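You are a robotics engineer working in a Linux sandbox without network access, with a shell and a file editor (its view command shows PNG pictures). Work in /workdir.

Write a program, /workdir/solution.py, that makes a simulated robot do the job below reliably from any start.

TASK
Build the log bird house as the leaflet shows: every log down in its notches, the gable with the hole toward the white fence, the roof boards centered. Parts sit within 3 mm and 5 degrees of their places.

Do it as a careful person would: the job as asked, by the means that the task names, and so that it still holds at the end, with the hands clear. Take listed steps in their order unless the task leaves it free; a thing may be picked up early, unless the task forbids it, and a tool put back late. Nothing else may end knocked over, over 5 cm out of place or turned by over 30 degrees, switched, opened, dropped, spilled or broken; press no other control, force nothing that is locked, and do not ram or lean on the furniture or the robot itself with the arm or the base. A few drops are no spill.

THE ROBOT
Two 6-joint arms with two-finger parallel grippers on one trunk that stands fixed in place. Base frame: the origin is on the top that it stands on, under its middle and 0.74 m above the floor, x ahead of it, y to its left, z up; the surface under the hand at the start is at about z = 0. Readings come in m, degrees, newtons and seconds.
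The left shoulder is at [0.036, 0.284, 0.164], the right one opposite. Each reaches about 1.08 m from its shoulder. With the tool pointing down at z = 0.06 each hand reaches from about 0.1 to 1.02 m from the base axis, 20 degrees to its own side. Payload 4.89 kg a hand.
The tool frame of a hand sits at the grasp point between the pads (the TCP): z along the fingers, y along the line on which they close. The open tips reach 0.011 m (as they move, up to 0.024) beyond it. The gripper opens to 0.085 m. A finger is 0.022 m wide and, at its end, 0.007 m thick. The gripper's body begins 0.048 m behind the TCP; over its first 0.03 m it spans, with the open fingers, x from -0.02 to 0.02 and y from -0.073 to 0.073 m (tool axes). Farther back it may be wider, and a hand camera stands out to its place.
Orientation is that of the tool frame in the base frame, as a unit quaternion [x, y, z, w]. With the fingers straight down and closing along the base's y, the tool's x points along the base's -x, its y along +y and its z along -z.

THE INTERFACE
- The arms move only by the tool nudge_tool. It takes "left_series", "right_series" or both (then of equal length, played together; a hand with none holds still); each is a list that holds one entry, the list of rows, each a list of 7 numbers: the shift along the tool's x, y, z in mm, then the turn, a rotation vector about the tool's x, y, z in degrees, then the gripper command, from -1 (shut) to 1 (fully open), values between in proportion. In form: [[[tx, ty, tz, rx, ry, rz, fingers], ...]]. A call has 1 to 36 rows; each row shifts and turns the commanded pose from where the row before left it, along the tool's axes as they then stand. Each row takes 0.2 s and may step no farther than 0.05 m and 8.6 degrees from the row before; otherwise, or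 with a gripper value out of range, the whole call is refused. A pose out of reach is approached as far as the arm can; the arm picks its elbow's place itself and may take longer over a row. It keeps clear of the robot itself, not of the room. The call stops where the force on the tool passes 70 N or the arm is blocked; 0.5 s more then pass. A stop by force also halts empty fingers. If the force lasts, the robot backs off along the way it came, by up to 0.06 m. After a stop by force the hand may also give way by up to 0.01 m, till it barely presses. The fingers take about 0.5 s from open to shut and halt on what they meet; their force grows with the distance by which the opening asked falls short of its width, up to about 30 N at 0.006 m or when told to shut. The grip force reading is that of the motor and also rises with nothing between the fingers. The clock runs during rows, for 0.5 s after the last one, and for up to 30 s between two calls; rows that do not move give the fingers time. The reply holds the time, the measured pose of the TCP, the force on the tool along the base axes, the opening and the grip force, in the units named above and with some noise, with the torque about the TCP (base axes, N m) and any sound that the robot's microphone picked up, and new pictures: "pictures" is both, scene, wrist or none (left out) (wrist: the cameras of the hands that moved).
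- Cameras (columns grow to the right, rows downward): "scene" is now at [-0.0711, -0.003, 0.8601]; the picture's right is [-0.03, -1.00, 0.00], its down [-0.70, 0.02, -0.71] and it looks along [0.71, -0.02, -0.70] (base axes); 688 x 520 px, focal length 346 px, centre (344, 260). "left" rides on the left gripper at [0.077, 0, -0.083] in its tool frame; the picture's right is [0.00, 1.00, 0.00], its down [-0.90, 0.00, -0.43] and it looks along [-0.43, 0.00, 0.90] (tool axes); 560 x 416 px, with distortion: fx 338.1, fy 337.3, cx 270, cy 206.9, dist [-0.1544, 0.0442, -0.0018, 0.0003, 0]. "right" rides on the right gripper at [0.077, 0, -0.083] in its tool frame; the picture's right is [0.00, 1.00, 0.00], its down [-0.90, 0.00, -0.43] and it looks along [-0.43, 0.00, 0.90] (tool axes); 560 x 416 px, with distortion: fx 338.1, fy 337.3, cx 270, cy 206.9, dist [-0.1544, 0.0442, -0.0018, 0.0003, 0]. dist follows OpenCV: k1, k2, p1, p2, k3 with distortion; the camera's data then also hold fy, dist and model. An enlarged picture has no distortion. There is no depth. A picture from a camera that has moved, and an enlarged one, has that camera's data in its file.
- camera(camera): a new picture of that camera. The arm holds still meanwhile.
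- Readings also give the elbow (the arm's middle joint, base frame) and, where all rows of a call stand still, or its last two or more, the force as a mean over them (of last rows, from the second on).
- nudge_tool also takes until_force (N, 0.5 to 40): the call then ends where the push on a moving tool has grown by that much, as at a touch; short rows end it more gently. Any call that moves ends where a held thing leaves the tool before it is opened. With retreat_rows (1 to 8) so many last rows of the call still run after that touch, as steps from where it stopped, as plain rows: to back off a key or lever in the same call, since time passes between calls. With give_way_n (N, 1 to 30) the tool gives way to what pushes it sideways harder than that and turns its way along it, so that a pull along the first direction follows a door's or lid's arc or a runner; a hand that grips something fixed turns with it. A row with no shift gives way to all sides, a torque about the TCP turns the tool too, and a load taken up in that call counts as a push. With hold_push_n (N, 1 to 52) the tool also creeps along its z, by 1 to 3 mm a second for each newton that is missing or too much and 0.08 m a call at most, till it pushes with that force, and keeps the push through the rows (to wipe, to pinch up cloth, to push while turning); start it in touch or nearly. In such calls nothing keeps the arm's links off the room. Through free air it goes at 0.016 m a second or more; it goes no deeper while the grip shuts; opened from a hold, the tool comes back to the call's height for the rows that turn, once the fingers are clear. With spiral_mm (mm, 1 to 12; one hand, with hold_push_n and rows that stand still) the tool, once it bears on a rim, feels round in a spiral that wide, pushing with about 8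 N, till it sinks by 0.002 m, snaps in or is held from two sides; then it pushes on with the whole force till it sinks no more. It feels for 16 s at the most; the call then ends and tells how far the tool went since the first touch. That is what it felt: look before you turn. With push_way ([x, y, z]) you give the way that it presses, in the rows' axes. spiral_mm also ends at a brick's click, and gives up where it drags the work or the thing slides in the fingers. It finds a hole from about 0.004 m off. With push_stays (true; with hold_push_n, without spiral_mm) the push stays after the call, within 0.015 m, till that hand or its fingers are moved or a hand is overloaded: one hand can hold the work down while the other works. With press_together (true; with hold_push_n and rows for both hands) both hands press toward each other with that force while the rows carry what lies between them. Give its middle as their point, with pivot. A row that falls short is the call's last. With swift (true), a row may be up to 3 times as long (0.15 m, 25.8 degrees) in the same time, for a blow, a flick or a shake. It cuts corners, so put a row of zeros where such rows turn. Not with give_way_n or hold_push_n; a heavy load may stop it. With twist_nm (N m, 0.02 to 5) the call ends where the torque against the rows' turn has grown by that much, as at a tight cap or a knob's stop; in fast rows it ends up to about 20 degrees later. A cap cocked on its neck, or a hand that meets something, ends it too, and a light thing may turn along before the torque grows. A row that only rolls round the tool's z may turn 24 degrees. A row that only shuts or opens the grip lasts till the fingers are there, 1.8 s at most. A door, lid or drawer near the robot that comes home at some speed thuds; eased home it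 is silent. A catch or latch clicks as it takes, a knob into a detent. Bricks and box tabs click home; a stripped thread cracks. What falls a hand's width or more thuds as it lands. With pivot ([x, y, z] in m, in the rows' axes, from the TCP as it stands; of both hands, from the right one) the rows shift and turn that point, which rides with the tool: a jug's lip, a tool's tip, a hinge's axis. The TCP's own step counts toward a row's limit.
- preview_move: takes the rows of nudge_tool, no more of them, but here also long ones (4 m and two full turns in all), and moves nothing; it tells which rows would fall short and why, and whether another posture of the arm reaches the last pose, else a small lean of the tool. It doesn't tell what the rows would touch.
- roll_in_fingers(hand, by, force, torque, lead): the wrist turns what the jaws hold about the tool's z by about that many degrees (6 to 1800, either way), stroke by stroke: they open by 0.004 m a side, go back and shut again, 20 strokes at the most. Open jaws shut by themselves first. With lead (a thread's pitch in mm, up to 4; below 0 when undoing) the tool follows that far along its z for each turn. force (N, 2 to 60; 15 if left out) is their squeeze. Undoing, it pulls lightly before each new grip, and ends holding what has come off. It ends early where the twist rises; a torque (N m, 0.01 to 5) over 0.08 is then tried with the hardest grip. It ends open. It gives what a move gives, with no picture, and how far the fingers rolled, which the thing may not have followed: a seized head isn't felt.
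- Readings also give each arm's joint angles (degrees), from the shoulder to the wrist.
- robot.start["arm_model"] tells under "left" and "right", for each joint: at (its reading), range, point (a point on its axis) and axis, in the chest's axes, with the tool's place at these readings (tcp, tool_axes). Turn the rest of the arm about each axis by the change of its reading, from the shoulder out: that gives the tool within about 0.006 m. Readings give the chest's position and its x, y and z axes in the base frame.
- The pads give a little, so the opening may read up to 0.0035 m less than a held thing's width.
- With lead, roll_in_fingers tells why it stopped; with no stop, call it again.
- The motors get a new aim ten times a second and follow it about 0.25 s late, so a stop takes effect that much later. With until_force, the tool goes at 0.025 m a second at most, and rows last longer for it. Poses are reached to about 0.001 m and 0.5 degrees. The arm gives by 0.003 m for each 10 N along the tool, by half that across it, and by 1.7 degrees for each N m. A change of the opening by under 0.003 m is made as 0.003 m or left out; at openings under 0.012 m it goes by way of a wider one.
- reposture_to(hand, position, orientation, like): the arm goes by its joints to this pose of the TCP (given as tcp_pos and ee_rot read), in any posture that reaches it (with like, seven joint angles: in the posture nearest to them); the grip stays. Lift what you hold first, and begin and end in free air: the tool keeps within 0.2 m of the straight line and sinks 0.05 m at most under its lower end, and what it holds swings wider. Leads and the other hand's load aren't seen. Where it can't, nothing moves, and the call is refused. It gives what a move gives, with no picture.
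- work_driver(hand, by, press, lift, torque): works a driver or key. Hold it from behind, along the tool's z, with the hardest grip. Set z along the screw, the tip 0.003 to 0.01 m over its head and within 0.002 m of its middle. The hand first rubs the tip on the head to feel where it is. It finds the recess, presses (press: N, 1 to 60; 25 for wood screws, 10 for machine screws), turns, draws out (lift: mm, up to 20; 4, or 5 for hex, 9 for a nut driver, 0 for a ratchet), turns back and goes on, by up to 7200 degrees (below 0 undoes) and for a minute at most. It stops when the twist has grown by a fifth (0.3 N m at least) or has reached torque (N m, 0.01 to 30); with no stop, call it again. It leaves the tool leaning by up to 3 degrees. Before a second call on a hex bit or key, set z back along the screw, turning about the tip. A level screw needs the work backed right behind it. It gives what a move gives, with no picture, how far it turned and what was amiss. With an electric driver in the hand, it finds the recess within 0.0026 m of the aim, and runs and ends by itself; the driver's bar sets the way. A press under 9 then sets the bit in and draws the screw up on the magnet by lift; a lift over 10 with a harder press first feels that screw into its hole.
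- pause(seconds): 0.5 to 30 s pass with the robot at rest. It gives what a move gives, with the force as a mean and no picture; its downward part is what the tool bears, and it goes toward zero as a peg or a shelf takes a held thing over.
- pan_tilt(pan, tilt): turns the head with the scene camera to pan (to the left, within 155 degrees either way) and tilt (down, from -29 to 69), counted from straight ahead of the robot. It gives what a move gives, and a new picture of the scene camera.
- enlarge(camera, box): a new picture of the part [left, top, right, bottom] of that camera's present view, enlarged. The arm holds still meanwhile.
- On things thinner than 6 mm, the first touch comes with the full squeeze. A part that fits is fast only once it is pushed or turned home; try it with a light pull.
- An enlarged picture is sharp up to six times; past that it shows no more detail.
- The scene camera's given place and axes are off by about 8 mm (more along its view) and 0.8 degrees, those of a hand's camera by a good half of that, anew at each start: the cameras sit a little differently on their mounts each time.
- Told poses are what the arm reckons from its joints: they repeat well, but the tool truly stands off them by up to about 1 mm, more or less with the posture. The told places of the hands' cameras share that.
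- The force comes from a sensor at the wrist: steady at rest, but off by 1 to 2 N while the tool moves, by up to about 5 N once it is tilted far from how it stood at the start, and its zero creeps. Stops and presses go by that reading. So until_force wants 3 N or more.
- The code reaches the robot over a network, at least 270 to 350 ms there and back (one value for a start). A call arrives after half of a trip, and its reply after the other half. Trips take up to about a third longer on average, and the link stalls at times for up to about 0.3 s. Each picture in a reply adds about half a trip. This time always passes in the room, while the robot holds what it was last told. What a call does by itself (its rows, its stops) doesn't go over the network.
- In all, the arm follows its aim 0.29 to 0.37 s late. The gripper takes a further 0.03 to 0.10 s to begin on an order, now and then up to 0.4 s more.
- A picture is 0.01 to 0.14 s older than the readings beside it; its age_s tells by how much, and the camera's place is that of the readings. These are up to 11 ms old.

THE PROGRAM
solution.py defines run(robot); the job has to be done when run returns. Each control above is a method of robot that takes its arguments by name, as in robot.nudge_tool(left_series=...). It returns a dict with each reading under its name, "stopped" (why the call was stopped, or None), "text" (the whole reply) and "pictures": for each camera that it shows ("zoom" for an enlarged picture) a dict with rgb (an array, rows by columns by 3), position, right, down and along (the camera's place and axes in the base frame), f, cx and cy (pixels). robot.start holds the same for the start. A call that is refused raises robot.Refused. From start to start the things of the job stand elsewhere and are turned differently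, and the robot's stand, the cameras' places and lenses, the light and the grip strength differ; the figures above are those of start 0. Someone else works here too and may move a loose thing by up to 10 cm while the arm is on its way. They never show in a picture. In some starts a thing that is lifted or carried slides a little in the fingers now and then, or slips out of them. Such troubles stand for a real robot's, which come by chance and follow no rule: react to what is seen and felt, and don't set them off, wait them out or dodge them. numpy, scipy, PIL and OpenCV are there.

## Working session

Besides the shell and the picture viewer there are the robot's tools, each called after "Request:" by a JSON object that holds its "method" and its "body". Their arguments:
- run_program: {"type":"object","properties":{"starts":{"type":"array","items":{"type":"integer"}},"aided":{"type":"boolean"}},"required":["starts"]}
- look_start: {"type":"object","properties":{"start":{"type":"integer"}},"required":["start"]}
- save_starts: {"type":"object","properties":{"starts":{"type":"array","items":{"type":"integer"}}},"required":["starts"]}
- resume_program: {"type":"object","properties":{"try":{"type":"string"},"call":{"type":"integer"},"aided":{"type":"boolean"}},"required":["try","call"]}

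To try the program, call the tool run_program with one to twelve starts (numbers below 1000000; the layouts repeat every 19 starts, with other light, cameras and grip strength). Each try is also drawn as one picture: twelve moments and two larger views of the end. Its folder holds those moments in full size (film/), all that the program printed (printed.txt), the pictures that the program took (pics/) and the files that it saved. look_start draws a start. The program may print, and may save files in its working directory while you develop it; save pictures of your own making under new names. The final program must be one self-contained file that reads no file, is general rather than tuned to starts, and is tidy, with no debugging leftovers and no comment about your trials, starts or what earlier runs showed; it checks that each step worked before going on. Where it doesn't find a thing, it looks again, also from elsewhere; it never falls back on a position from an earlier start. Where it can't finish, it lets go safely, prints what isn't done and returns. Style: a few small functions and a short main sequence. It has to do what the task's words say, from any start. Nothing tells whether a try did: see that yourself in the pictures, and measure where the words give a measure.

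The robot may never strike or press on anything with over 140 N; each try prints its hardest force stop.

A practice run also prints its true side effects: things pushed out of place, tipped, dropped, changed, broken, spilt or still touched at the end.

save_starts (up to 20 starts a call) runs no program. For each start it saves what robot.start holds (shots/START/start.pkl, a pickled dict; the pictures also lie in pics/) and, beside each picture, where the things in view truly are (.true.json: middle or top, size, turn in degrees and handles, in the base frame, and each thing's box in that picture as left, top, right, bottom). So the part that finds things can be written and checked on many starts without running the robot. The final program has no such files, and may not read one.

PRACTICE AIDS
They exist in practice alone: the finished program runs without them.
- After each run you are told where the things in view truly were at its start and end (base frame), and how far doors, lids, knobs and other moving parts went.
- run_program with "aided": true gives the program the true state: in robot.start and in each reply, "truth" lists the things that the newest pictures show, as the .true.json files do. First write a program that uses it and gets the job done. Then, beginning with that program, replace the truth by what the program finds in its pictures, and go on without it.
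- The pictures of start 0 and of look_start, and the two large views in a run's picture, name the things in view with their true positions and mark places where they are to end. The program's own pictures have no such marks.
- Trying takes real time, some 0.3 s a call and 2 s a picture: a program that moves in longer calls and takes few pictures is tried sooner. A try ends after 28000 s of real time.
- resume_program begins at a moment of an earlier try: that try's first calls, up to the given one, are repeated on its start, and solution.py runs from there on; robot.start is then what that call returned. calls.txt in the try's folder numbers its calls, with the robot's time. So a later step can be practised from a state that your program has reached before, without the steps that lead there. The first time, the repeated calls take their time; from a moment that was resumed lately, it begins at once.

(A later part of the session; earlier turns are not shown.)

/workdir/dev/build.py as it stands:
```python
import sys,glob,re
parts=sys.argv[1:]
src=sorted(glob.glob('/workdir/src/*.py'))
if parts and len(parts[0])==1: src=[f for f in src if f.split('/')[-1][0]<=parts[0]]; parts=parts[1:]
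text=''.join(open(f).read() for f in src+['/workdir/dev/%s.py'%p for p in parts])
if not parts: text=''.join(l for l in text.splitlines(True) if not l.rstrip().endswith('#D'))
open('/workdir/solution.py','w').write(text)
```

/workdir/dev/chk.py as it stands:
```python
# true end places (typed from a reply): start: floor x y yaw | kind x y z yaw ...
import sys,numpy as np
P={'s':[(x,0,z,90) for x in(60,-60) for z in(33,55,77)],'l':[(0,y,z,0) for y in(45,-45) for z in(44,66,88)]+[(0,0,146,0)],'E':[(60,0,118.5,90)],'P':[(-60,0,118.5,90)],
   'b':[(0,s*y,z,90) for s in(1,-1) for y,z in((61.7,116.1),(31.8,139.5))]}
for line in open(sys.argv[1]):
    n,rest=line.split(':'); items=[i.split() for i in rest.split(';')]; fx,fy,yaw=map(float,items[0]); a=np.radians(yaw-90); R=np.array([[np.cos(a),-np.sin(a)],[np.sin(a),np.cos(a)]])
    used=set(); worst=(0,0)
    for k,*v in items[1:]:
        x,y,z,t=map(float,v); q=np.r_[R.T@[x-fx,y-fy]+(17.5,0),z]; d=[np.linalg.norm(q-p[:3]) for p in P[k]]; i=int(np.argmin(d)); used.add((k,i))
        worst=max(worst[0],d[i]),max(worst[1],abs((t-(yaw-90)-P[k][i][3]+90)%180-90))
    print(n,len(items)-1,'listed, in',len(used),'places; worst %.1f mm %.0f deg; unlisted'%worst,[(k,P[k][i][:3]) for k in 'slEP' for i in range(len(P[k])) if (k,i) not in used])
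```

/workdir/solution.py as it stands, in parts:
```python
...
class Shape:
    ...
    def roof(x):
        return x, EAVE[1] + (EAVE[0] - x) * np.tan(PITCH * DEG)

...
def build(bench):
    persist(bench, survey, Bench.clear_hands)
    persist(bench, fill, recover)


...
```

Request:
{"method": "run_program", "body": {"starts": [5701,5707,5710], "aided": true}}

```text
start 5701: the program ran to its end; ended at 43 s after 12 calls; force stops 0; side effects: none; picture: runs/028_start5701/film.png
truly, at the start (base frame, m): bird house floor middle [0.877, 0.027, 0.022], turned 87.0 degrees; short log middle [0.663, -0.102, 0.011], turned 175.0 degrees; short log middle [0.697, -0.175, 0.011], turned 169.0 degrees; short log middle [0.676, -0.377, 0.011], turned 7.0 degrees; short log middle [0.714, -0.273, 0.011], turned 180.0 degrees; short log middle [0.69, -0.229, 0.011], turned 1.0 degrees; short log middle [0.641, -0.486, 0.011], turned -7.0 degrees; long log middle [0.933, -0.106, 0.011], turned 178.0 degrees; long log middle [0.917, -0.155, 0.011], turned 176.0 degrees; long log middle [0.907, -0.222, 0.011], turned -179.0 degrees; long log middle [0.798, -0.317, 0.011], turned -179.0 degrees; long log middle [0.93, -0.479, 0.011], turned 152.0 degrees; long log middle [0.887, -0.364, 0.011], turned -174.0 degrees; long log middle [0.835, 0.167, 0.011], turned -171.0 degrees; entrance gable middle [0.613, 0.112, 0.03], turned -87.0 degrees; plain gable middle [0.675, 0.25, 0.03], turned -97.0 degrees
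truly, at the end (base frame, m): bird house floor middle [0.877, 0.027, 0.022], turned 87.0 degrees; short log middle [0.663, -0.102, 0.011], turned 175.0 degrees; short log middle [0.697, -0.175, 0.011], turned 169.0 degrees; short log middle [0.676, -0.377, 0.011], turned 7.0 degrees; short log middle [0.714, -0.273, 0.011], turned 180.0 degrees; short log middle [0.69, -0.229, 0.011], turned 1.0 degrees; short log middle [0.641, -0.486, 0.011], turned -7.0 degrees; long log middle [0.933, -0.106, 0.011], turned 178.0 degrees; long log middle [0.917, -0.155, 0.011], turned 176.0 degrees; long log middle [0.907, -0.222, 0.011], turned -179.0 degrees; long log middle [0.798, -0.317, 0.011], turned -179.0 degrees; long log middle [0.93, -0.479, 0.011], turned 152.0 degrees; long log middle [0.887, -0.364, 0.011], turned -174.0 degrees; long log middle [0.835, 0.167, 0.011], turned -171.0 degrees; entrance gable middle [0.613, 0.112, 0.03], turned -87.0 degrees; plain gable middle [0.675, 0.25, 0.03], turned -97.0 degrees
stand (array([0.061, 0.029]), np.float64(0.4), [np.float64(0.87), np.float64(0.94)])
stand (array([ 0.549, -0.058]), np.float64(176.0), [np.float64(0.89), np.float64(0.85)])
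stand (array([0.057, 0.033]), np.float64(0.4), [np.float64(0.78), np.float64(0.86)])
stand (array([ 0.56 , -0.056]), np.float64(176.0), [np.float64(0.92), np.float64(0.9)])
[(np.float64(0.0006225910280009709), np.float64(0.19847820386765624)), (np.float64(0.0004527450313762555), np.float64(0.5251208174151186))]

start 5707: the program ran to its end; ended at 43 s after 12 calls; force stops 0; side effects: none; picture: runs/028_start5707/film.png
truly, at the start (base frame, m): bird house floor middle [0.804, 0.044, 0.022], turned 90.0 degrees; short log middle [0.489, -0.241, 0.011], turned 22.0 degrees; short log middle [0.682, -0.142, 0.011], turned 160.0 degrees; short log middle [0.677, -0.245, 0.011], turned 163.0 degrees; short log middle [0.691, -0.502, 0.011], turned 29.0 degrees; short log middle [0.919, -0.507, 0.011], turned 153.0 degrees; short log middle [0.676, -0.35, 0.011], turned -145.0 degrees; long log middle [0.901, -0.086, 0.011], turned 177.0 degrees; long log middle [0.911, -0.149, 0.011], turned -174.0 degrees; long log middle [0.912, -0.215, 0.011], turned 175.0 degrees; long log middle [0.894, -0.279, 0.011], turned 175.0 degrees; long log middle [0.902, -0.335, 0.011], turned 177.0 degrees; long log middle [0.926, -0.389, 0.011], turned -171.0 degrees; long log middle [0.903, 0.169, 0.011], turned 177.0 degrees; entrance gable middle [0.707, 0.305, 0.03], turned -107.0 degrees; plain gable middle [0.616, 0.228, 0.03], turned -101.0 degrees
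truly, at the end (base frame, m): bird house floor middle [0.804, 0.044, 0.022], turned 90.0 degrees; short log middle [0.489, -0.241, 0.011], turned 22.0 degrees; short log middle [0.682, -0.142, 0.011], turned 160.0 degrees; short log middle [0.677, -0.245, 0.011], turned 163.0 degrees; short log middle [0.691, -0.502, 0.011], turned 29.0 degrees; short log middle [0.919, -0.507, 0.011], turned 153.0 degrees; short log middle [0.676, -0.35, 0.011], turned -145.0 degrees; long log middle [0.901, -0.086, 0.011], turned 177.0 degrees; long log middle [0.911, -0.149, 0.011], turned -174.0 degrees; long log middle [0.912, -0.215, 0.011], turned 175.0 degrees; long log middle [0.894, -0.279, 0.011], turned 175.0 degrees; long log middle [0.902, -0.335, 0.011], turned 177.0 degrees; long log middle [0.926, -0.389, 0.011], turned -171.0 degrees; long log middle [0.903, 0.169, 0.011], turned 177.0 degrees; entrance gable middle [0.707, 0.305, 0.03], turned -107.0 degrees; plain gable middle [0.616, 0.228, 0.03], turned -101.0 degrees
stand (array([0.058, 0.033]), np.float64(-1.4), [np.float64(0.85), np.float64(0.92)])
stand (array([0.541, 0.115]), np.float64(-179.1), [np.float64(0.91), np.float64(0.84)])
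stand (array([0.052, 0.03 ]), np.float64(-0.3), [np.float64(0.46), np.float64(0.83)])
stand (array([0.539, 0.102]), np.float64(-178.9), [np.float64(0.88), np.float64(0.79)])
[(np.float64(0.0010274024310701875), np.float64(0.3437736457598293)), (np.float64(0.0002222671629402393), np.float64(0.16205682886254774))]

start 5710: the program ran to its end; ended at 42 s after 12 calls; force stops 0; side effects: none; picture: runs/028_start5710/film.png
truly, at the start (base frame, m): bird house floor middle [0.717, -0.076, 0.022], turned 85.0 degrees; short log middle [0.728, -0.217, 0.011], turned 170.0 degrees; short log middle [0.702, -0.269, 0.011], turned 177.0 degrees; short log middle [0.715, -0.321, 0.011], turned 179.0 degrees; short log middle [0.718, -0.361, 0.011], turned 178.0 degrees; short log middle [0.598, -0.396, 0.011], turned -91.0 degrees; long log middle [0.996, -0.12, 0.011], turned -111.0 degrees; long log middle [0.903, -0.279, 0.011], turned 179.0 degrees; long log middle [0.907, -0.328, 0.011], turned -5.0 degrees; long log middle [0.918, -0.374, 0.011], turned -178.0 degrees; long log middle [0.864, -0.421, 0.011], turned 1.0 degrees; long log middle [0.843, -0.583, 0.011], turned -93.0 degrees; long log middle [0.897, -0.01, 0.011], turned -107.0 degrees; entrance gable middle [0.638, 0.14, 0.03], turned 120.0 degrees; plain gable middle [0.656, 0.299, 0.03], turned -142.0 degrees; green roof board middle [0.934, 0.126, 0.005], turned 89.0 degrees
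truly, at the end (base frame, m): bird house floor middle [0.717, -0.076, 0.022], turned 85.0 degrees; short log middle [0.728, -0.217, 0.011], turned 170.0 degrees; short log middle [0.702, -0.269, 0.011], turned 177.0 degrees; short log middle [0.715, -0.321, 0.011], turned 179.0 degrees; short log middle [0.718, -0.361, 0.011], turned 178.0 degrees; short log middle [0.598, -0.396, 0.011], turned -91.0 degrees; short log middle [0.654, -0.591, 0.011], turned 96.0 degrees; long log middle [0.996, -0.12, 0.011], turned -111.0 degrees; long log middle [0.903, -0.279, 0.011], turned 179.0 degrees; long log middle [0.907, -0.328, 0.011], turned -5.0 degrees; long log middle [0.918, -0.374, 0.011], turned -178.0 degrees; long log middle [0.864, -0.421, 0.011], turned 1.0 degrees; long log middle [0.843, -0.583, 0.011], turned -93.0 degrees; long log middle [0.897, -0.01, 0.011], turned -107.0 degrees; entrance gable middle [0.638, 0.14, 0.03], turned 120.0 degrees; plain gable middle [0.656, 0.299, 0.03], turned -142.0 degrees
stand (array([ 0.068, -0.077]), np.float64(0.9), [np.float64(0.9), np.float64(0.82)])
stand (array([ 0.571, -0.138]), np.float64(-179.0), [np.float64(0.92), np.float64(0.9)])
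stand (array([ 0.068, -0.077]), np.float64(2.0), [np.float64(0.79), np.float64(0.86)])
stand (array([ 0.573, -0.127]), np.float64(-178.4), [np.float64(0.88), np.float64(0.91)])
[(np.float64(0.0006579724797673718), np.float64(0.4994898621537904)), (np.float64(0.0009956717599396332), np.float64(0.5374781129149782))]
```

```bash
cd /workdir && python3 dev/build.py && cmp solution.py dev/final_v12.py && cp -r src dev/src_v12
```

```text
(no output)
```

Request:
{"method": "run_program", "body": {"starts": [5712,5713,5714,5715,5716,5717,5718,5719,5720,5721,5722,5723]}}

```text
start 5712: the program ran to its end; ended at 1512 s after 553 calls; force stops 0; side effects: none; picture: runs/029_start5712/film.png
truly, at the start (base frame, m): bird house floor middle [0.802, 0.004, 0.022], turned 89.0 degrees; short log middle [0.699, -0.124, 0.011], turned -174.0 degrees; short log middle [0.691, -0.176, 0.011], turned 179.0 degrees; short log middle [0.667, -0.225, 0.011], turned 175.0 degrees; short log middle [0.709, -0.285, 0.011], turned 180.0 degrees; short log middle [0.715, -0.327, 0.011], turned -179.0 degrees; short log middle [0.622, -0.424, 0.011], turned 121.0 degrees; long log middle [0.93, -0.222, 0.011], turned 174.0 degrees; long log middle [0.956, 0.025, 0.011], turned 90.0 degrees; long log middle [0.911, -0.136, 0.011], turned 173.0 degrees; long log middle [0.898, -0.28, 0.011], turned 179.0 degrees; long log middle [0.896, -0.332, 0.011], turned -176.0 degrees; long log middle [0.874, -0.476, 0.011], turned 163.0 degrees; long log middle [0.615, 0.068, 0.011], turned 75.0 degrees; entrance gable middle [0.75, 0.213, 0.03], turned 102.0 degrees; plain gable middle [0.63, 0.272, 0.03], turned -75.0 degrees
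truly, at the end (base frame, m): bird house floor middle [0.802, 0.004, 0.022], turned 89.0 degrees; short log middle [0.725, 0.006, 0.033], turned 89.0 degrees; short log middle [0.725, 0.006, 0.055], turned -91.0 degrees; short log middle [0.845, 0.004, 0.055], turned 89.0 degrees; short log middle [0.725, 0.006, 0.077], turned -91.0 degrees; short log middle [0.845, 0.004, 0.077], turned 89.0 degrees; short log middle [0.845, 0.004, 0.033], turned 89.0 degrees; long log middle [0.786, 0.05, 0.088], turned 179.0 degrees; long log middle [0.786, 0.05, 0.044], turned 179.0 degrees; long log middle [0.786, 0.05, 0.066], turned 179.0 degrees; long log middle [0.784, -0.04, 0.088], turned 179.0 degrees; long log middle [0.785, -0.04, 0.066], turned 179.0 degrees; long log middle [0.786, 0.005, 0.146], turned 179.0 degrees; long log middle [0.784, -0.04, 0.044], turned -1.0 degrees; entrance gable middle [0.845, 0.004, 0.118], turned 89.0 degrees; plain gable middle [0.725, 0.006, 0.118], turned 89.0 degrees
Looking again: the right arm did not get through (stopped in row 5 (right hand): the held thing left the tool; the commanded pose is now the measured one).
Looking again: the part slipped out of the left hand.
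The bird house is built.

start 5713: the program ran to its end; ended at 1293 s after 480 calls; force stops 0; side effects: none; picture: runs/029_start5713/film.png
truly, at the start (base frame, m): bird house floor middle [0.825, 0.013, 0.022], turned 92.0 degrees; short log middle [0.702, -0.119, 0.011], turned 178.0 degrees; short log middle [0.727, -0.303, 0.011], turned 25.0 degrees; short log middle [0.715, -0.221, 0.011], turned 179.0 degrees; short log middle [0.843, -0.45, 0.011], turned -19.0 degrees; short log middle [0.57, -0.271, 0.011], turned -104.0 degrees; short log middle [0.561, -0.401, 0.011], turned 178.0 degrees; long log middle [0.921, -0.12, 0.011], turned 174.0 degrees; long log middle [0.912, -0.167, 0.011], turned 179.0 degrees; long log middle [0.899, -0.223, 0.011], turned 176.0 degrees; long log middle [0.908, -0.281, 0.011], turned 179.0 degrees; long log middle [0.927, -0.33, 0.011], turned -180.0 degrees; long log middle [0.868, -0.378, 0.011], turned -178.0 degrees; long log middle [0.658, 0.033, 0.011], turned -94.0 degrees; entrance gable middle [0.637, 0.322, 0.03], turned -81.0 degrees; plain gable middle [0.896, 0.235, 0.03], turned 1.0 degrees
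truly, at the end (base frame, m): bird house floor middle [0.825, 0.013, 0.022], turned 92.0 degrees; short log middle [0.748, 0.011, 0.033], turned -88.0 degrees; short log middle [0.868, 0.014, 0.077], turned -88.0 degrees; short log middle [0.868, 0.015, 0.033], turned 92.0 degrees; short log middle [0.867, 0.015, 0.055], turned -88.0 degrees; short log middle [0.747, 0.01, 0.055], turned -88.0 degrees; short log middle [0.748, 0.011, 0.077], turned -88.0 degrees; long log middle [0.809, -0.033, 0.044], turned 2.0 degrees; long log middle [0.809, -0.032, 0.066], turned -178.0 degrees; long log middle [0.806, 0.058, 0.066], turned -178.0 degrees; long log middle [0.806, 0.058, 0.088], turned 2.0 degrees; long log middle [0.808, 0.013, 0.146], turned -178.0 degrees; long log middle [0.809, -0.032, 0.088], turned -178.0 degrees; long log middle [0.806, 0.058, 0.044], turned -178.0 degrees; entrance gable middle [0.868, 0.014, 0.118], turned -88.0 degrees; plain gable middle [0.747, 0.011, 0.118], turned -88.0 degrees
Looking again: the left hand missed its part.
The bird house is built.

start 5714: the program ran to its end; ended at 5293 s after 1686 calls; force stops 0; side effects: bh long5 on the floor; picture: runs/029_start5714/film.png
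truly, at the start (base frame, m): bird house floor middle [0.833, 0.03, 0.022], turned 90.0 degrees; short log middle [0.662, -0.01, 0.011], turned 88.0 degrees; short log middle [0.722, -0.154, 0.011], turned -31.0 degrees; short log middle [0.612, -0.072, 0.011], turned -96.0 degrees; short log middle [0.642, -0.259, 0.011], turned 175.0 degrees; short log middle [0.668, -0.32, 0.011], turned -171.0 degrees; short log middle [0.622, -0.449, 0.011], turned -79.0 degrees; long log middle [0.897, -0.111, 0.011], turned -1.0 degrees; long log middle [0.933, -0.179, 0.011], turned -178.0 degrees; long log middle [0.921, -0.244, 0.011], turned 171.0 degrees; long log middle [0.997, 0.053, 0.011], turned -103.0 degrees; long log middle [0.847, -0.391, 0.011], turned -167.0 degrees; long log middle [0.992, -0.436, 0.011], turned 97.0 degrees; long log middle [0.91, 0.17, 0.011], turned -179.0 degrees; entrance gable middle [0.773, 0.348, 0.03], turned 89.0 degrees; plain gable middle [0.657, 0.221, 0.03], turned -148.0 degrees
truly, at the end (base frame, m): bird house floor middle [0.833, 0.03, 0.022], turned 90.0 degrees; short log middle [0.755, 0.03, 0.033], turned 90.0 degrees; short log middle [0.875, 0.03, 0.033], turned -90.0 degrees; short log middle [0.755, 0.03, 0.055], turned -90.0 degrees; short log middle [0.875, 0.03, 0.055], turned 90.0 degrees; short log middle [0.876, 0.03, 0.077], turned 90.0 degrees; short log middle [0.756, 0.03, 0.077], turned 90.0 degrees; long log middle [0.815, -0.015, 0.044], turned 0.0 degrees; long log middle [0.816, 0.075, 0.088], turned 180.0 degrees; long log middle [0.816, -0.015, 0.088], turned 180.0 degrees; long log middle [0.816, -0.015, 0.066], turned 180.0 degrees; long log middle [0.815, 0.075, 0.066], turned 0.0 degrees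; long log middle [0.815, 0.075, 0.044], turned 180.0 degrees; entrance gable middle [0.876, 0.03, 0.118], turned 90.0 degrees; plain gable middle [0.756, 0.031, 0.118], turned -90.0 degrees; green roof board middle [0.915, 0.234, 0.005], turned 94.0 degrees
Looking again: the part slipped out of the right hand.
Looking again: no long log is found.
Looking again: no long log is found.
Looking again: no long log is found.
Looking again: no long log is found.
Looking again: the long log is not where it was.
Looking again: no long log is found.
Looking again: the long log is not where it was.
Looking again: no long log is found.
Looking again: no long log is found.
Looking again: no long log is found.
Looking again: no long log is found.
Stopped: too many tries have failed.
Not done: ridge log, lower roof board, lower roof board, upper roof board, upper roof board.

start 5715: the program ran to its end; ended at 1567 s after 546 calls; force stops 0; side effects: none; picture: runs/029_start5715/film.png
truly, at the start (base frame, m): bird house floor middle [0.863, 0.027, 0.022], turned 84.0 degrees; short log middle [0.7, -0.112, 0.011], turned -172.0 degrees; short log middle [0.706, -0.16, 0.011], turned -177.0 degrees; short log middle [0.659, -0.219, 0.011], turned 2.0 degrees; short log middle [0.715, -0.27, 0.011], turned -177.0 degrees; short log middle [0.666, -0.327, 0.011], turned 173.0 degrees; short log middle [0.678, -0.405, 0.011], turned 177.0 degrees; long log middle [0.903, -0.12, 0.011], turned -176.0 degrees; long log middle [0.91, -0.168, 0.011], turned 179.0 degrees; long log middle [0.904, -0.249, 0.011], turned -8.0 degrees; long log middle [0.863, -0.457, 0.011], turned 13.0 degrees; long log middle [0.915, -0.318, 0.011], turned -171.0 degrees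; long log middle [0.909, -0.388, 0.011], turned 173.0 degrees; long log middle [0.924, 0.173, 0.011], turned -177.0 degrees; entrance gable middle [0.655, 0.402, 0.03], turned 169.0 degrees; plain gable middle [0.74, 0.248, 0.03], turned 111.0 degrees
truly, at the end (base frame, m): bird house floor middle [0.863, 0.027, 0.022], turned 84.0 degrees; short log middle [0.785, 0.035, 0.055], turned -96.0 degrees; short log middle [0.904, 0.023, 0.055], turned 84.0 degrees; short log middle [0.786, 0.035, 0.077], turned 84.0 degrees; short log middle [0.905, 0.023, 0.077], turned 84.0 degrees; short log middle [0.786, 0.036, 0.033], turned 84.0 degrees; short log middle [0.905, 0.023, 0.033], turned 84.0 degrees; long log middle [0.85, 0.074, 0.044], turned 174.0 degrees; long log middle [0.85, 0.074, 0.066], turned 174.0 degrees; long log middle [0.85, 0.074, 0.088], turned -6.0 degrees; long log middle [0.841, -0.015, 0.066], turned -6.0 degrees; long log middle [0.845, 0.03, 0.146], turned 174.0 degrees; long log middle [0.841, -0.015, 0.088], turned 174.0 degrees; long log middle [0.84, -0.016, 0.044], turned 174.0 degrees; entrance gable middle [0.905, 0.024, 0.118], turned -96.0 degrees; plain gable middle [0.785, 0.036, 0.118], turned -96.0 degrees
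Looking again: the part slipped out of the left hand.
The bird house is built.

start 5716: the program ran to its end; ended at 1247 s after 453 calls; force stops 0; side effects: none; picture: runs/029_start5716/film.png
truly, at the start (base frame, m): bird house floor middle [0.804, 0.037, 0.022], turned 89.0 degrees; short log middle [0.656, -0.092, 0.011], turned 177.0 degrees; short log middle [0.701, -0.221, 0.011], turned 12.0 degrees; short log middle [0.628, 0.027, 0.011], turned -108.0 degrees; short log middle [0.647, -0.159, 0.011], turned -174.0 degrees; short log middle [0.715, -0.286, 0.011], turned 176.0 degrees; short log middle [0.713, -0.357, 0.011], turned 170.0 degrees; long log middle [0.904, -0.11, 0.011], turned -168.0 degrees; long log middle [0.928, -0.17, 0.011], turned 179.0 degrees; long log middle [0.896, -0.247, 0.011], turned 15.0 degrees; long log middle [0.719, -0.457, 0.011], turned 24.0 degrees; long log middle [0.908, -0.318, 0.011], turned -175.0 degrees; long log middle [0.93, -0.449, 0.011], turned -42.0 degrees; long log middle [0.613, 0.29, 0.011], turned -94.0 degrees; entrance gable middle [0.73, 0.248, 0.03], turned -85.0 degrees; plain gable middle [0.664, 0.268, 0.03], turned 92.0 degrees
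truly, at the end (base frame, m): bird house floor middle [0.804, 0.037, 0.022], turned 89.0 degrees; short log middle [0.726, 0.039, 0.055], turned -91.0 degrees; short log middle [0.726, 0.039, 0.077], turned 89.0 degrees; short log middle [0.726, 0.039, 0.033], turned 89.0 degrees; short log middle [0.846, 0.036, 0.055], turned 89.0 degrees; short log middle [0.846, 0.037, 0.077], turned 89.0 degrees; short log middle [0.847, 0.037, 0.033], turned 89.0 degrees; long log middle [0.785, -0.008, 0.044], turned 179.0 degrees; long log middle [0.787, 0.083, 0.088], turned 179.0 degrees; long log middle [0.786, -0.007, 0.088], turned -1.0 degrees; long log middle [0.785, -0.007, 0.066], turned -1.0 degrees; long log middle [0.787, 0.083, 0.066], turned -1.0 degrees; long log middle [0.787, 0.082, 0.044], turned -1.0 degrees; long log middle [0.787, 0.038, 0.146], turned 179.0 degrees; entrance gable middle [0.847, 0.036, 0.118], turned 89.0 degrees; plain gable middle [0.726, 0.039, 0.118], turned -91.0 degrees
The bird house is built.

start 5717: the program ran to its end; ended at 1281 s after 493 calls; force stops 0; side effects: none; picture: runs/029_start5717/film.png
truly, at the start (base frame, m): bird house floor middle [0.833, 0.03, 0.022], turned 90.0 degrees; short log middle [0.69, -0.109, 0.011], turned 173.0 degrees; short log middle [0.676, -0.164, 0.011], turned -179.0 degrees; short log middle [0.711, -0.211, 0.011], turned -172.0 degrees; short log middle [0.608, -0.286, 0.011], turned -22.0 degrees; short log middle [0.776, -0.493, 0.011], turned -145.0 degrees; short log middle [0.602, -0.413, 0.011], turned 52.0 degrees; long log middle [0.929, -0.114, 0.011], turned -178.0 degrees; long log middle [0.929, -0.164, 0.011], turned -180.0 degrees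; long log middle [0.933, -0.224, 0.011], turned -177.0 degrees; long log middle [0.881, -0.272, 0.011], turned 175.0 degrees; long log middle [0.908, -0.336, 0.011], turned 177.0 degrees; long log middle [0.895, -0.381, 0.011], turned 179.0 degrees; long log middle [0.868, 0.164, 0.011], turned -171.0 degrees; entrance gable middle [0.747, 0.374, 0.03], turned -160.0 degrees; plain gable middle [0.632, 0.139, 0.03], turned 61.0 degrees
truly, at the end (base frame, m): bird house floor middle [0.833, 0.03, 0.022], turned 90.0 degrees; short log middle [0.875, 0.03, 0.033], turned -90.0 degrees; short log middle [0.755, 0.03, 0.055], turned -90.0 degrees; short log middle [0.875, 0.03, 0.055], turned 90.0 degrees; short log middle [0.755, 0.03, 0.077], turned 90.0 degrees; short log middle [0.755, 0.03, 0.033], turned 90.0 degrees; short log middle [0.875, 0.03, 0.077], turned -90.0 degrees; long log middle [0.815, 0.076, 0.044], turned 180.0 degrees; long log middle [0.815, 0.075, 0.088], turned -180.0 degrees; long log middle [0.815, 0.03, 0.146], turned -180.0 degrees; long log middle [0.815, 0.075, 0.066], turned 0.0 degrees; long log middle [0.815, -0.015, 0.088], turned -180.0 degrees; long log middle [0.816, -0.014, 0.066], turned -180.0 degrees; long log middle [0.815, -0.015, 0.044], turned 180.0 degrees; entrance gable middle [0.755, 0.03, 0.118], turned -89.0 degrees; plain gable middle [0.875, 0.03, 0.118], turned 90.0 degrees
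Looking again: the part slipped out of the right hand.
Looking again: the left arm did not get through (stopped in row 10 (left hand): the held thing left the tool; the commanded pose is now the measured one).
The bird house is built.

start 5718: the program ran to its end; ended at 2413 s after 828 calls; force stops 0; side effects: none; picture: runs/029_start5718/film.png
truly, at the start (base frame, m): bird house floor middle [0.901, 0.04, 0.022], turned 92.0 degrees; short log middle [0.712, -0.14, 0.011], turned -176.0 degrees; short log middle [0.673, -0.017, 0.011], turned -166.0 degrees; short log middle [0.717, -0.21, 0.011], turned 176.0 degrees; short log middle [0.695, -0.28, 0.011], turned -178.0 degrees; short log middle [0.692, -0.326, 0.011], turned -179.0 degrees; short log middle [0.684, -0.433, 0.011], turned 168.0 degrees; long log middle [0.902, -0.098, 0.011], turned -179.0 degrees; long log middle [0.918, -0.194, 0.011], turned -171.0 degrees; long log middle [0.871, -0.429, 0.011], turned 172.0 degrees; long log middle [0.925, -0.262, 0.011], turned 180.0 degrees; long log middle [0.92, -0.335, 0.011], turned -175.0 degrees; long log middle [0.902, -0.379, 0.011], turned 180.0 degrees; long log middle [0.889, 0.175, 0.011], turned 177.0 degrees; entrance gable middle [0.622, 0.348, 0.03], turned -167.0 degrees; plain gable middle [0.717, 0.148, 0.03], turned 69.0 degrees
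truly, at the end (base frame, m): bird house floor middle [0.901, 0.04, 0.022], turned 92.0 degrees; short log middle [0.823, 0.037, 0.055], turned 92.0 degrees; short log middle [0.824, 0.037, 0.033], turned -88.0 degrees; short log middle [0.823, 0.037, 0.077], turned 92.0 degrees; short log middle [0.943, 0.042, 0.033], turned -88.0 degrees; short log middle [0.943, 0.041, 0.055], turned 92.0 degrees; short log middle [0.943, 0.04, 0.077], turned -88.0 degrees; long log middle [0.885, -0.006, 0.044], turned -178.0 degrees; long log middle [0.885, -0.006, 0.088], turned -178.0 degrees; long log middle [0.885, -0.006, 0.066], turned 2.0 degrees; long log middle [0.882, 0.084, 0.066], turned -178.0 degrees; long log middle [0.882, 0.083, 0.088], turned 2.0 degrees; long log middle [0.883, 0.038, 0.146], turned -178.0 degrees; long log middle [0.882, 0.084, 0.044], turned -178.0 degrees; entrance gable middle [0.944, 0.041, 0.118], turned -87.0 degrees; plain gable middle [0.823, 0.036, 0.118], turned 92.0 degrees
Looking again: the short log is not where it was.
Looking again: the short log is not where it was.
Looking again: the short log is not where it was.
Looking again: the short log is not where it was.
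Looking again: the short log is not where it was.
The bird house is built.

start 5719: the program ran to its end; ended at 1430 s after 520 calls; force stops 0; side effects: none; picture: runs/029_start5719/film.png
truly, at the start (base frame, m): bird house floor middle [0.824, 0.031, 0.022], turned 93.0 degrees; short log middle [0.71, -0.106, 0.011], turned 174.0 degrees; short log middle [0.721, -0.192, 0.011], turned -159.0 degrees; short log middle [0.738, -0.331, 0.011], turned 7.0 degrees; short log middle [0.719, -0.272, 0.011], turned 171.0 degrees; short log middle [0.685, -0.479, 0.011], turned 5.0 degrees; short log middle [0.687, -0.407, 0.011], turned 159.0 degrees; long log middle [0.907, -0.117, 0.011], turned 178.0 degrees; long log middle [0.926, -0.173, 0.011], turned 173.0 degrees; long log middle [0.919, -0.219, 0.011], turned -180.0 degrees; long log middle [0.918, -0.266, 0.011], turned -179.0 degrees; long log middle [0.921, -0.469, 0.011], turned -152.0 degrees; long log middle [0.929, -0.344, 0.011], turned 25.0 degrees; long log middle [0.835, 0.163, 0.011], turned -176.0 degrees; entrance gable middle [0.73, 0.285, 0.03], turned 102.0 degrees; plain gable middle [0.654, 0.206, 0.03], turned 79.0 degrees
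truly, at the end (base frame, m): bird house floor middle [0.824, 0.031, 0.022], turned 93.0 degrees; short log middle [0.746, 0.027, 0.033], turned -87.0 degrees; short log middle [0.747, 0.027, 0.055], turned -87.0 degrees; short log middle [0.747, 0.027, 0.077], turned 93.0 degrees; short log middle [0.866, 0.032, 0.077], turned 92.0 degrees; short log middle [0.866, 0.033, 0.033], turned -87.0 degrees; short log middle [0.866, 0.033, 0.055], turned 93.0 degrees; long log middle [0.804, 0.075, 0.044], turned -177.0 degrees; long log middle [0.806, 0.03, 0.146], turned -177.0 degrees; long log middle [0.808, -0.015, 0.066], turned -177.0 degrees; long log middle [0.808, -0.015, 0.088], turned -177.0 degrees; long log middle [0.804, 0.074, 0.088], turned -177.0 degrees; long log middle [0.804, 0.074, 0.066], turned 3.0 degrees; long log middle [0.808, -0.015, 0.044], turned -177.0 degrees; entrance gable middle [0.866, 0.033, 0.118], turned -87.0 degrees; plain gable middle [0.746, 0.026, 0.118], turned 93.0 degrees
The bird house is built.

start 5720: the program ran to its end; ended at 1507 s after 550 calls; force stops 0; side effects: none; picture: runs/029_start5720/film.png
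truly, at the start (base frame, m): bird house floor middle [0.877, 0.027, 0.022], turned 87.0 degrees; short log middle [0.663, -0.102, 0.011], turned 175.0 degrees; short log middle [0.697, -0.175, 0.011], turned 169.0 degrees; short log middle [0.676, -0.377, 0.011], turned 7.0 degrees; short log middle [0.714, -0.273, 0.011], turned 180.0 degrees; short log middle [0.69, -0.229, 0.011], turned 1.0 degrees; short log middle [0.641, -0.486, 0.011], turned -7.0 degrees; long log middle [0.933, -0.106, 0.011], turned 178.0 degrees; long log middle [0.917, -0.155, 0.011], turned 176.0 degrees; long log middle [0.907, -0.222, 0.011], turned -179.0 degrees; long log middle [0.798, -0.317, 0.011], turned -179.0 degrees; long log middle [0.93, -0.479, 0.011], turned 152.0 degrees; long log middle [0.887, -0.364, 0.011], turned -174.0 degrees; long log middle [0.835, 0.167, 0.011], turned -171.0 degrees; entrance gable middle [0.613, 0.112, 0.03], turned -87.0 degrees; plain gable middle [0.675, 0.25, 0.03], turned -97.0 degrees
truly, at the end (base frame, m): bird house floor middle [0.877, 0.027, 0.022], turned 87.0 degrees; short log middle [0.8, 0.03, 0.033], turned -93.0 degrees; short log middle [0.92, 0.024, 0.033], turned 87.0 degrees; short log middle [0.92, 0.024, 0.055], turned -93.0 degrees; short log middle [0.8, 0.03, 0.077], turned -92.0 degrees; short log middle [0.8, 0.03, 0.055], turned 87.0 degrees; short log middle [0.92, 0.024, 0.077], turned -92.0 degrees; long log middle [0.857, -0.018, 0.044], turned 177.0 degrees; long log middle [0.858, -0.018, 0.066], turned 177.0 degrees; long log middle [0.86, 0.026, 0.146], turned 177.0 degrees; long log middle [0.862, 0.072, 0.066], turned -3.0 degrees; long log middle [0.861, 0.072, 0.088], turned 178.0 degrees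; long log middle [0.858, -0.018, 0.088], turned -3.0 degrees; long log middle [0.862, 0.072, 0.044], turned 177.0 degrees; entrance gable middle [0.92, 0.024, 0.118], turned -92.0 degrees; plain gable middle [0.8, 0.029, 0.118], turned -91.0 degrees
Looking again: the part slipped out of the right hand.
Looking again: the right hand missed its part.
Looking again: the left arm did not get through (stopped in row 5 (left hand): the held thing left the tool; the commanded pose is now the measured one).
The bird house is built.

start 5721: the program ran to its end; ended at 1468 s after 524 calls; force stops 0; side effects: none; picture: runs/029_start5721/film.png
truly, at the start (base frame, m): bird house floor middle [0.839, 0.034, 0.022], turned -95.0 degrees; short log middle [0.719, -0.097, 0.011], turned -175.0 degrees; short log middle [0.711, -0.176, 0.011], turned -178.0 degrees; short log middle [0.652, -0.255, 0.011], turned 159.0 degrees; short log middle [0.649, 0.013, 0.011], turned 76.0 degrees; short log middle [0.643, -0.34, 0.011], turned -174.0 degrees; short log middle [0.621, -0.459, 0.011], turned -153.0 degrees; long log middle [0.919, -0.108, 0.011], turned 177.0 degrees; long log middle [0.913, -0.177, 0.011], turned 179.0 degrees; long log middle [0.899, -0.238, 0.011], turned 173.0 degrees; long log middle [0.868, -0.465, 0.011], turned -177.0 degrees; long log middle [0.921, -0.313, 0.011], turned -173.0 degrees; long log middle [0.931, -0.368, 0.011], turned 179.0 degrees; long log middle [0.905, 0.162, 0.011], turned -179.0 degrees; entrance gable middle [0.738, 0.444, 0.03], turned 70.0 degrees; plain gable middle [0.679, 0.192, 0.03], turned 85.0 degrees
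truly, at the end (base frame, m): bird house floor middle [0.839, 0.034, 0.022], turned -95.0 degrees; short log middle [0.797, 0.038, 0.077], turned 85.0 degrees; short log middle [0.797, 0.037, 0.055], turned 85.0 degrees; short log middle [0.917, 0.027, 0.077], turned 84.0 degrees; short log middle [0.917, 0.027, 0.055], turned 85.0 degrees; short log middle [0.797, 0.038, 0.033], turned 85.0 degrees; short log middle [0.917, 0.027, 0.033], turned 85.0 degrees; long log middle [0.853, -0.013, 0.044], turned 175.0 degrees; long log middle [0.861, 0.077, 0.066], turned 175.0 degrees; long log middle [0.852, -0.012, 0.088], turned 175.0 degrees; long log middle [0.853, -0.013, 0.066], turned -5.0 degrees; long log middle [0.857, 0.033, 0.146], turned 175.0 degrees; long log middle [0.861, 0.078, 0.088], turned 175.0 degrees; long log middle [0.861, 0.077, 0.044], turned 175.0 degrees; entrance gable middle [0.797, 0.039, 0.118], turned -95.0 degrees; plain gable middle [0.917, 0.028, 0.118], turned 85.0 degrees
Looking again: the lower roof board does not sit in its place.
The bird house is built.

start 5722: the program ran to its end; ended at 1425 s after 526 calls; force stops 0; side effects: none; picture: runs/029_start5722/film.png
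truly, at the start (base frame, m): bird house floor middle [0.837, 0.049, 0.022], turned 92.0 degrees; short log middle [0.636, -0.12, 0.011], turned 62.0 degrees; short log middle [0.633, 0.042, 0.011], turned 50.0 degrees; short log middle [0.645, -0.233, 0.011], turned 178.0 degrees; short log middle [0.696, -0.284, 0.011], turned 175.0 degrees; short log middle [0.684, -0.354, 0.011], turned -5.0 degrees; short log middle [0.588, -0.427, 0.011], turned -23.0 degrees; long log middle [0.874, -0.126, 0.011], turned -2.0 degrees; long log middle [0.836, -0.17, 0.011], turned 179.0 degrees; long log middle [0.912, -0.226, 0.011], turned -178.0 degrees; long log middle [0.923, -0.281, 0.011], turned -176.0 degrees; long log middle [0.905, -0.33, 0.011], turned -180.0 degrees; long log middle [0.883, -0.448, 0.011], turned -123.0 degrees; long log middle [0.865, 0.289, 0.011], turned 6.0 degrees; entrance gable middle [0.609, 0.264, 0.03], turned 95.0 degrees; plain gable middle [0.681, 0.277, 0.03], turned 73.0 degrees
truly, at the end (base frame, m): bird house floor middle [0.837, 0.049, 0.022], turned 92.0 degrees; short log middle [0.76, 0.047, 0.033], turned 92.0 degrees; short log middle [0.879, 0.05, 0.033], turned -89.0 degrees; short log middle [0.88, 0.05, 0.055], turned 92.0 degrees; short log middle [0.88, 0.05, 0.077], turned 92.0 degrees; short log middle [0.76, 0.047, 0.055], turned -88.0 degrees; short log middle [0.76, 0.046, 0.077], turned 92.0 degrees; long log middle [0.822, 0.004, 0.066], turned 2.0 degrees; long log middle [0.818, 0.093, 0.044], turned -178.0 degrees; long log middle [0.818, 0.093, 0.088], turned -178.0 degrees; long log middle [0.821, 0.048, 0.146], turned -178.0 degrees; long log middle [0.821, 0.003, 0.088], turned -178.0 degrees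; long log middle [0.818, 0.094, 0.066], turned -178.0 degrees; long log middle [0.821, 0.004, 0.044], turned 2.0 degrees; entrance gable middle [0.88, 0.05, 0.118], turned 92.0 degrees; plain gable middle [0.76, 0.046, 0.118], turned 92.0 degrees
Looking again: the long log is not where it was.
The bird house is built.

start 5723: the program ran to its end; ended at 1430 s after 517 calls; force stops 0; side effects: none; picture: runs/029_start5723/film.png
truly, at the start (base frame, m): bird house floor middle [0.854, -0.03, 0.022], turned 89.0 degrees; short log middle [0.703, -0.153, 0.011], turned 180.0 degrees; short log middle [0.689, -0.2, 0.011], turned 175.0 degrees; short log middle [0.689, -0.262, 0.011], turned 0.0 degrees; short log middle [0.656, -0.333, 0.011], turned 6.0 degrees; short log middle [0.873, -0.554, 0.011], turned -166.0 degrees; short log middle [0.685, -0.533, 0.011], turned 99.0 degrees; long log middle [0.913, -0.168, 0.011], turned -178.0 degrees; long log middle [0.906, -0.223, 0.011], turned 178.0 degrees; long log middle [0.895, -0.272, 0.011], turned -174.0 degrees; long log middle [0.892, -0.327, 0.011], turned -175.0 degrees; long log middle [0.863, -0.386, 0.011], turned 177.0 degrees; long log middle [0.903, -0.467, 0.011], turned -171.0 degrees; long log middle [0.663, -0.025, 0.011], turned 118.0 degrees; entrance gable middle [0.769, 0.199, 0.03], turned 85.0 degrees; plain gable middle [0.688, 0.169, 0.03], turned -115.0 degrees
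truly, at the end (base frame, m): bird house floor middle [0.854, -0.03, 0.022], turned 89.0 degrees; short log middle [0.777, -0.028, 0.033], turned 89.0 degrees; short log middle [0.897, -0.031, 0.077], turned 89.0 degrees; short log middle [0.897, -0.031, 0.033], turned -92.0 degrees; short log middle [0.777, -0.028, 0.055], turned 89.0 degrees; short log middle [0.777, -0.028, 0.077], turned -91.0 degrees; short log middle [0.897, -0.031, 0.055], turned -91.0 degrees; long log middle [0.838, 0.016, 0.044], turned 178.0 degrees; long log middle [0.838, -0.029, 0.146], turned 179.0 degrees; long log middle [0.836, -0.074, 0.066], turned 179.0 degrees; long log middle [0.838, 0.016, 0.066], turned 179.0 degrees; long log middle [0.836, -0.074, 0.088], turned 179.0 degrees; long log middle [0.838, 0.016, 0.088], turned -1.0 degrees; long log middle [0.835, -0.074, 0.044], turned 179.0 degrees; entrance gable middle [0.897, -0.03, 0.118], turned 89.0 degrees; plain gable middle [0.777, -0.028, 0.118], turned 89.0 degrees
Looking again: the right hand missed its part.
The bird house is built.
```

```bash
cd /workdir && ls runs/029_start5714/film; ls runs/029_start5714/pics | grep png | sort -n | head -70 | tr '\n' ' '; sed -n 1,130p runs/029_start5714/calls.txt | awk '{printf "%s:%s ", $1, $2}'
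```

```text
00_0s.png
01_87s.png
02_230s.png
03_458s.png
04_893s.png
05_1225s.png
06_1875s.png
07_2580s.png
08_3349s.png
09_3925s.png
10_4582s.png
11_5293s.png
000_left.png 000_right.png 000_scene.png 002_left.png 007_right.png 012_left.png 016_right.png 020_left.png 022_left.png 025_left.png 028_left.png 030_left.png 033_left.png 037_right.png 040_right.png 042_right.png 045_right.png 048_right.png 051_right.png 055_left.png 059_right.png 063_left.png 066_left.png 069_left.png 071_left.png 075_right.png 077_right.png 080_right.png 082_right.png 086_left.png 088_left.png 091_left.png 094_left.png 096_left.png 119_left.png 122_right.png 135_left.png 139_right.png 142_right.png 151_left.png 154_left.png 157_right.png 161_left.png 166_left.png 168_left.png 171_left.png 176_left.png 179_right.png 185_right.png 187_right.png 189_right.png 195_right.png 197_right.png 202_right.png 205_right.png 207_right.png 212_right.png 233_left.png 236_right.png 240_left.png 245_left.png 247_left.png 249_left.png 254_left.png 257_left.png 262_left.png 264_left.png 266_left.png 271_left.png 275_left.png 1:4.6 2:5.8 3:9.8 4:15.0 5:16.2 6:20.2 7:27.2 8:28.4 9:31.4 10:34.5 11:35.7 12:38.6 13:42.9 14:44.1 15:47.6 16:48.8 17:51.9 18:53.1 19:57.9 20:59.1 21:62.5 22:63.6 23:66.8 24:68.0 25:74.3 26:77.5 27:78.7 28:81.8 29:83.1 30:86.2 31:87.4 32:92.0 33:93.2 34:97.0 35:98.2 36:101.4 37:102.6 38:108.6 39:112.8 40:114.0 41:118.0 42:122.2 43:123.3 44:127.3 45:130.7 46:131.8 47:135.2 48:136.4 49:144.4 50:145.5 51:148.3 52:149.5 53:154.4 54:157.2 55:158.4 56:161.0 57:162.2 58:169.3 59:170.5 60:173.3 61:174.6 62:195.6 63:198.7 64:199.8 65:204.3 66:205.5 67:208.2 68:209.4 69:229.7 70:230.8 71:233.3 72:234.5 73:241.8 74:246.0 75:249.1 76:250.7 77:255.9 78:257.7 79:259.9 80:261.9 81:266.4 82:270.5 83:273.5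 84:274.9 85:279.1 86:280.9 87:282.3 88:284.3 89:288.3 90:292.8 91:294.0 92:297.9 93:302.5 94:303.7 95:307.6 96:312.1 97:315.2 98:316.8 99:319.2 100:321.0 101:322.4 102:324.4 103:328.7 104:332.9 105:334.1 106:338.1 107:342.6 108:343.9 109:347.8 110:352.9 111:354.1 112:355.8 113:359.2 114:361.3 115:364.0 116:365.9 117:370.9 118:376.3 119:377.5 120:379.9 121:381.1 122:387.1 123:392.3 124:393.5 125:411.1 126:415.2 127:416.4 128:418.0 129:421.7 130:423.1 
```

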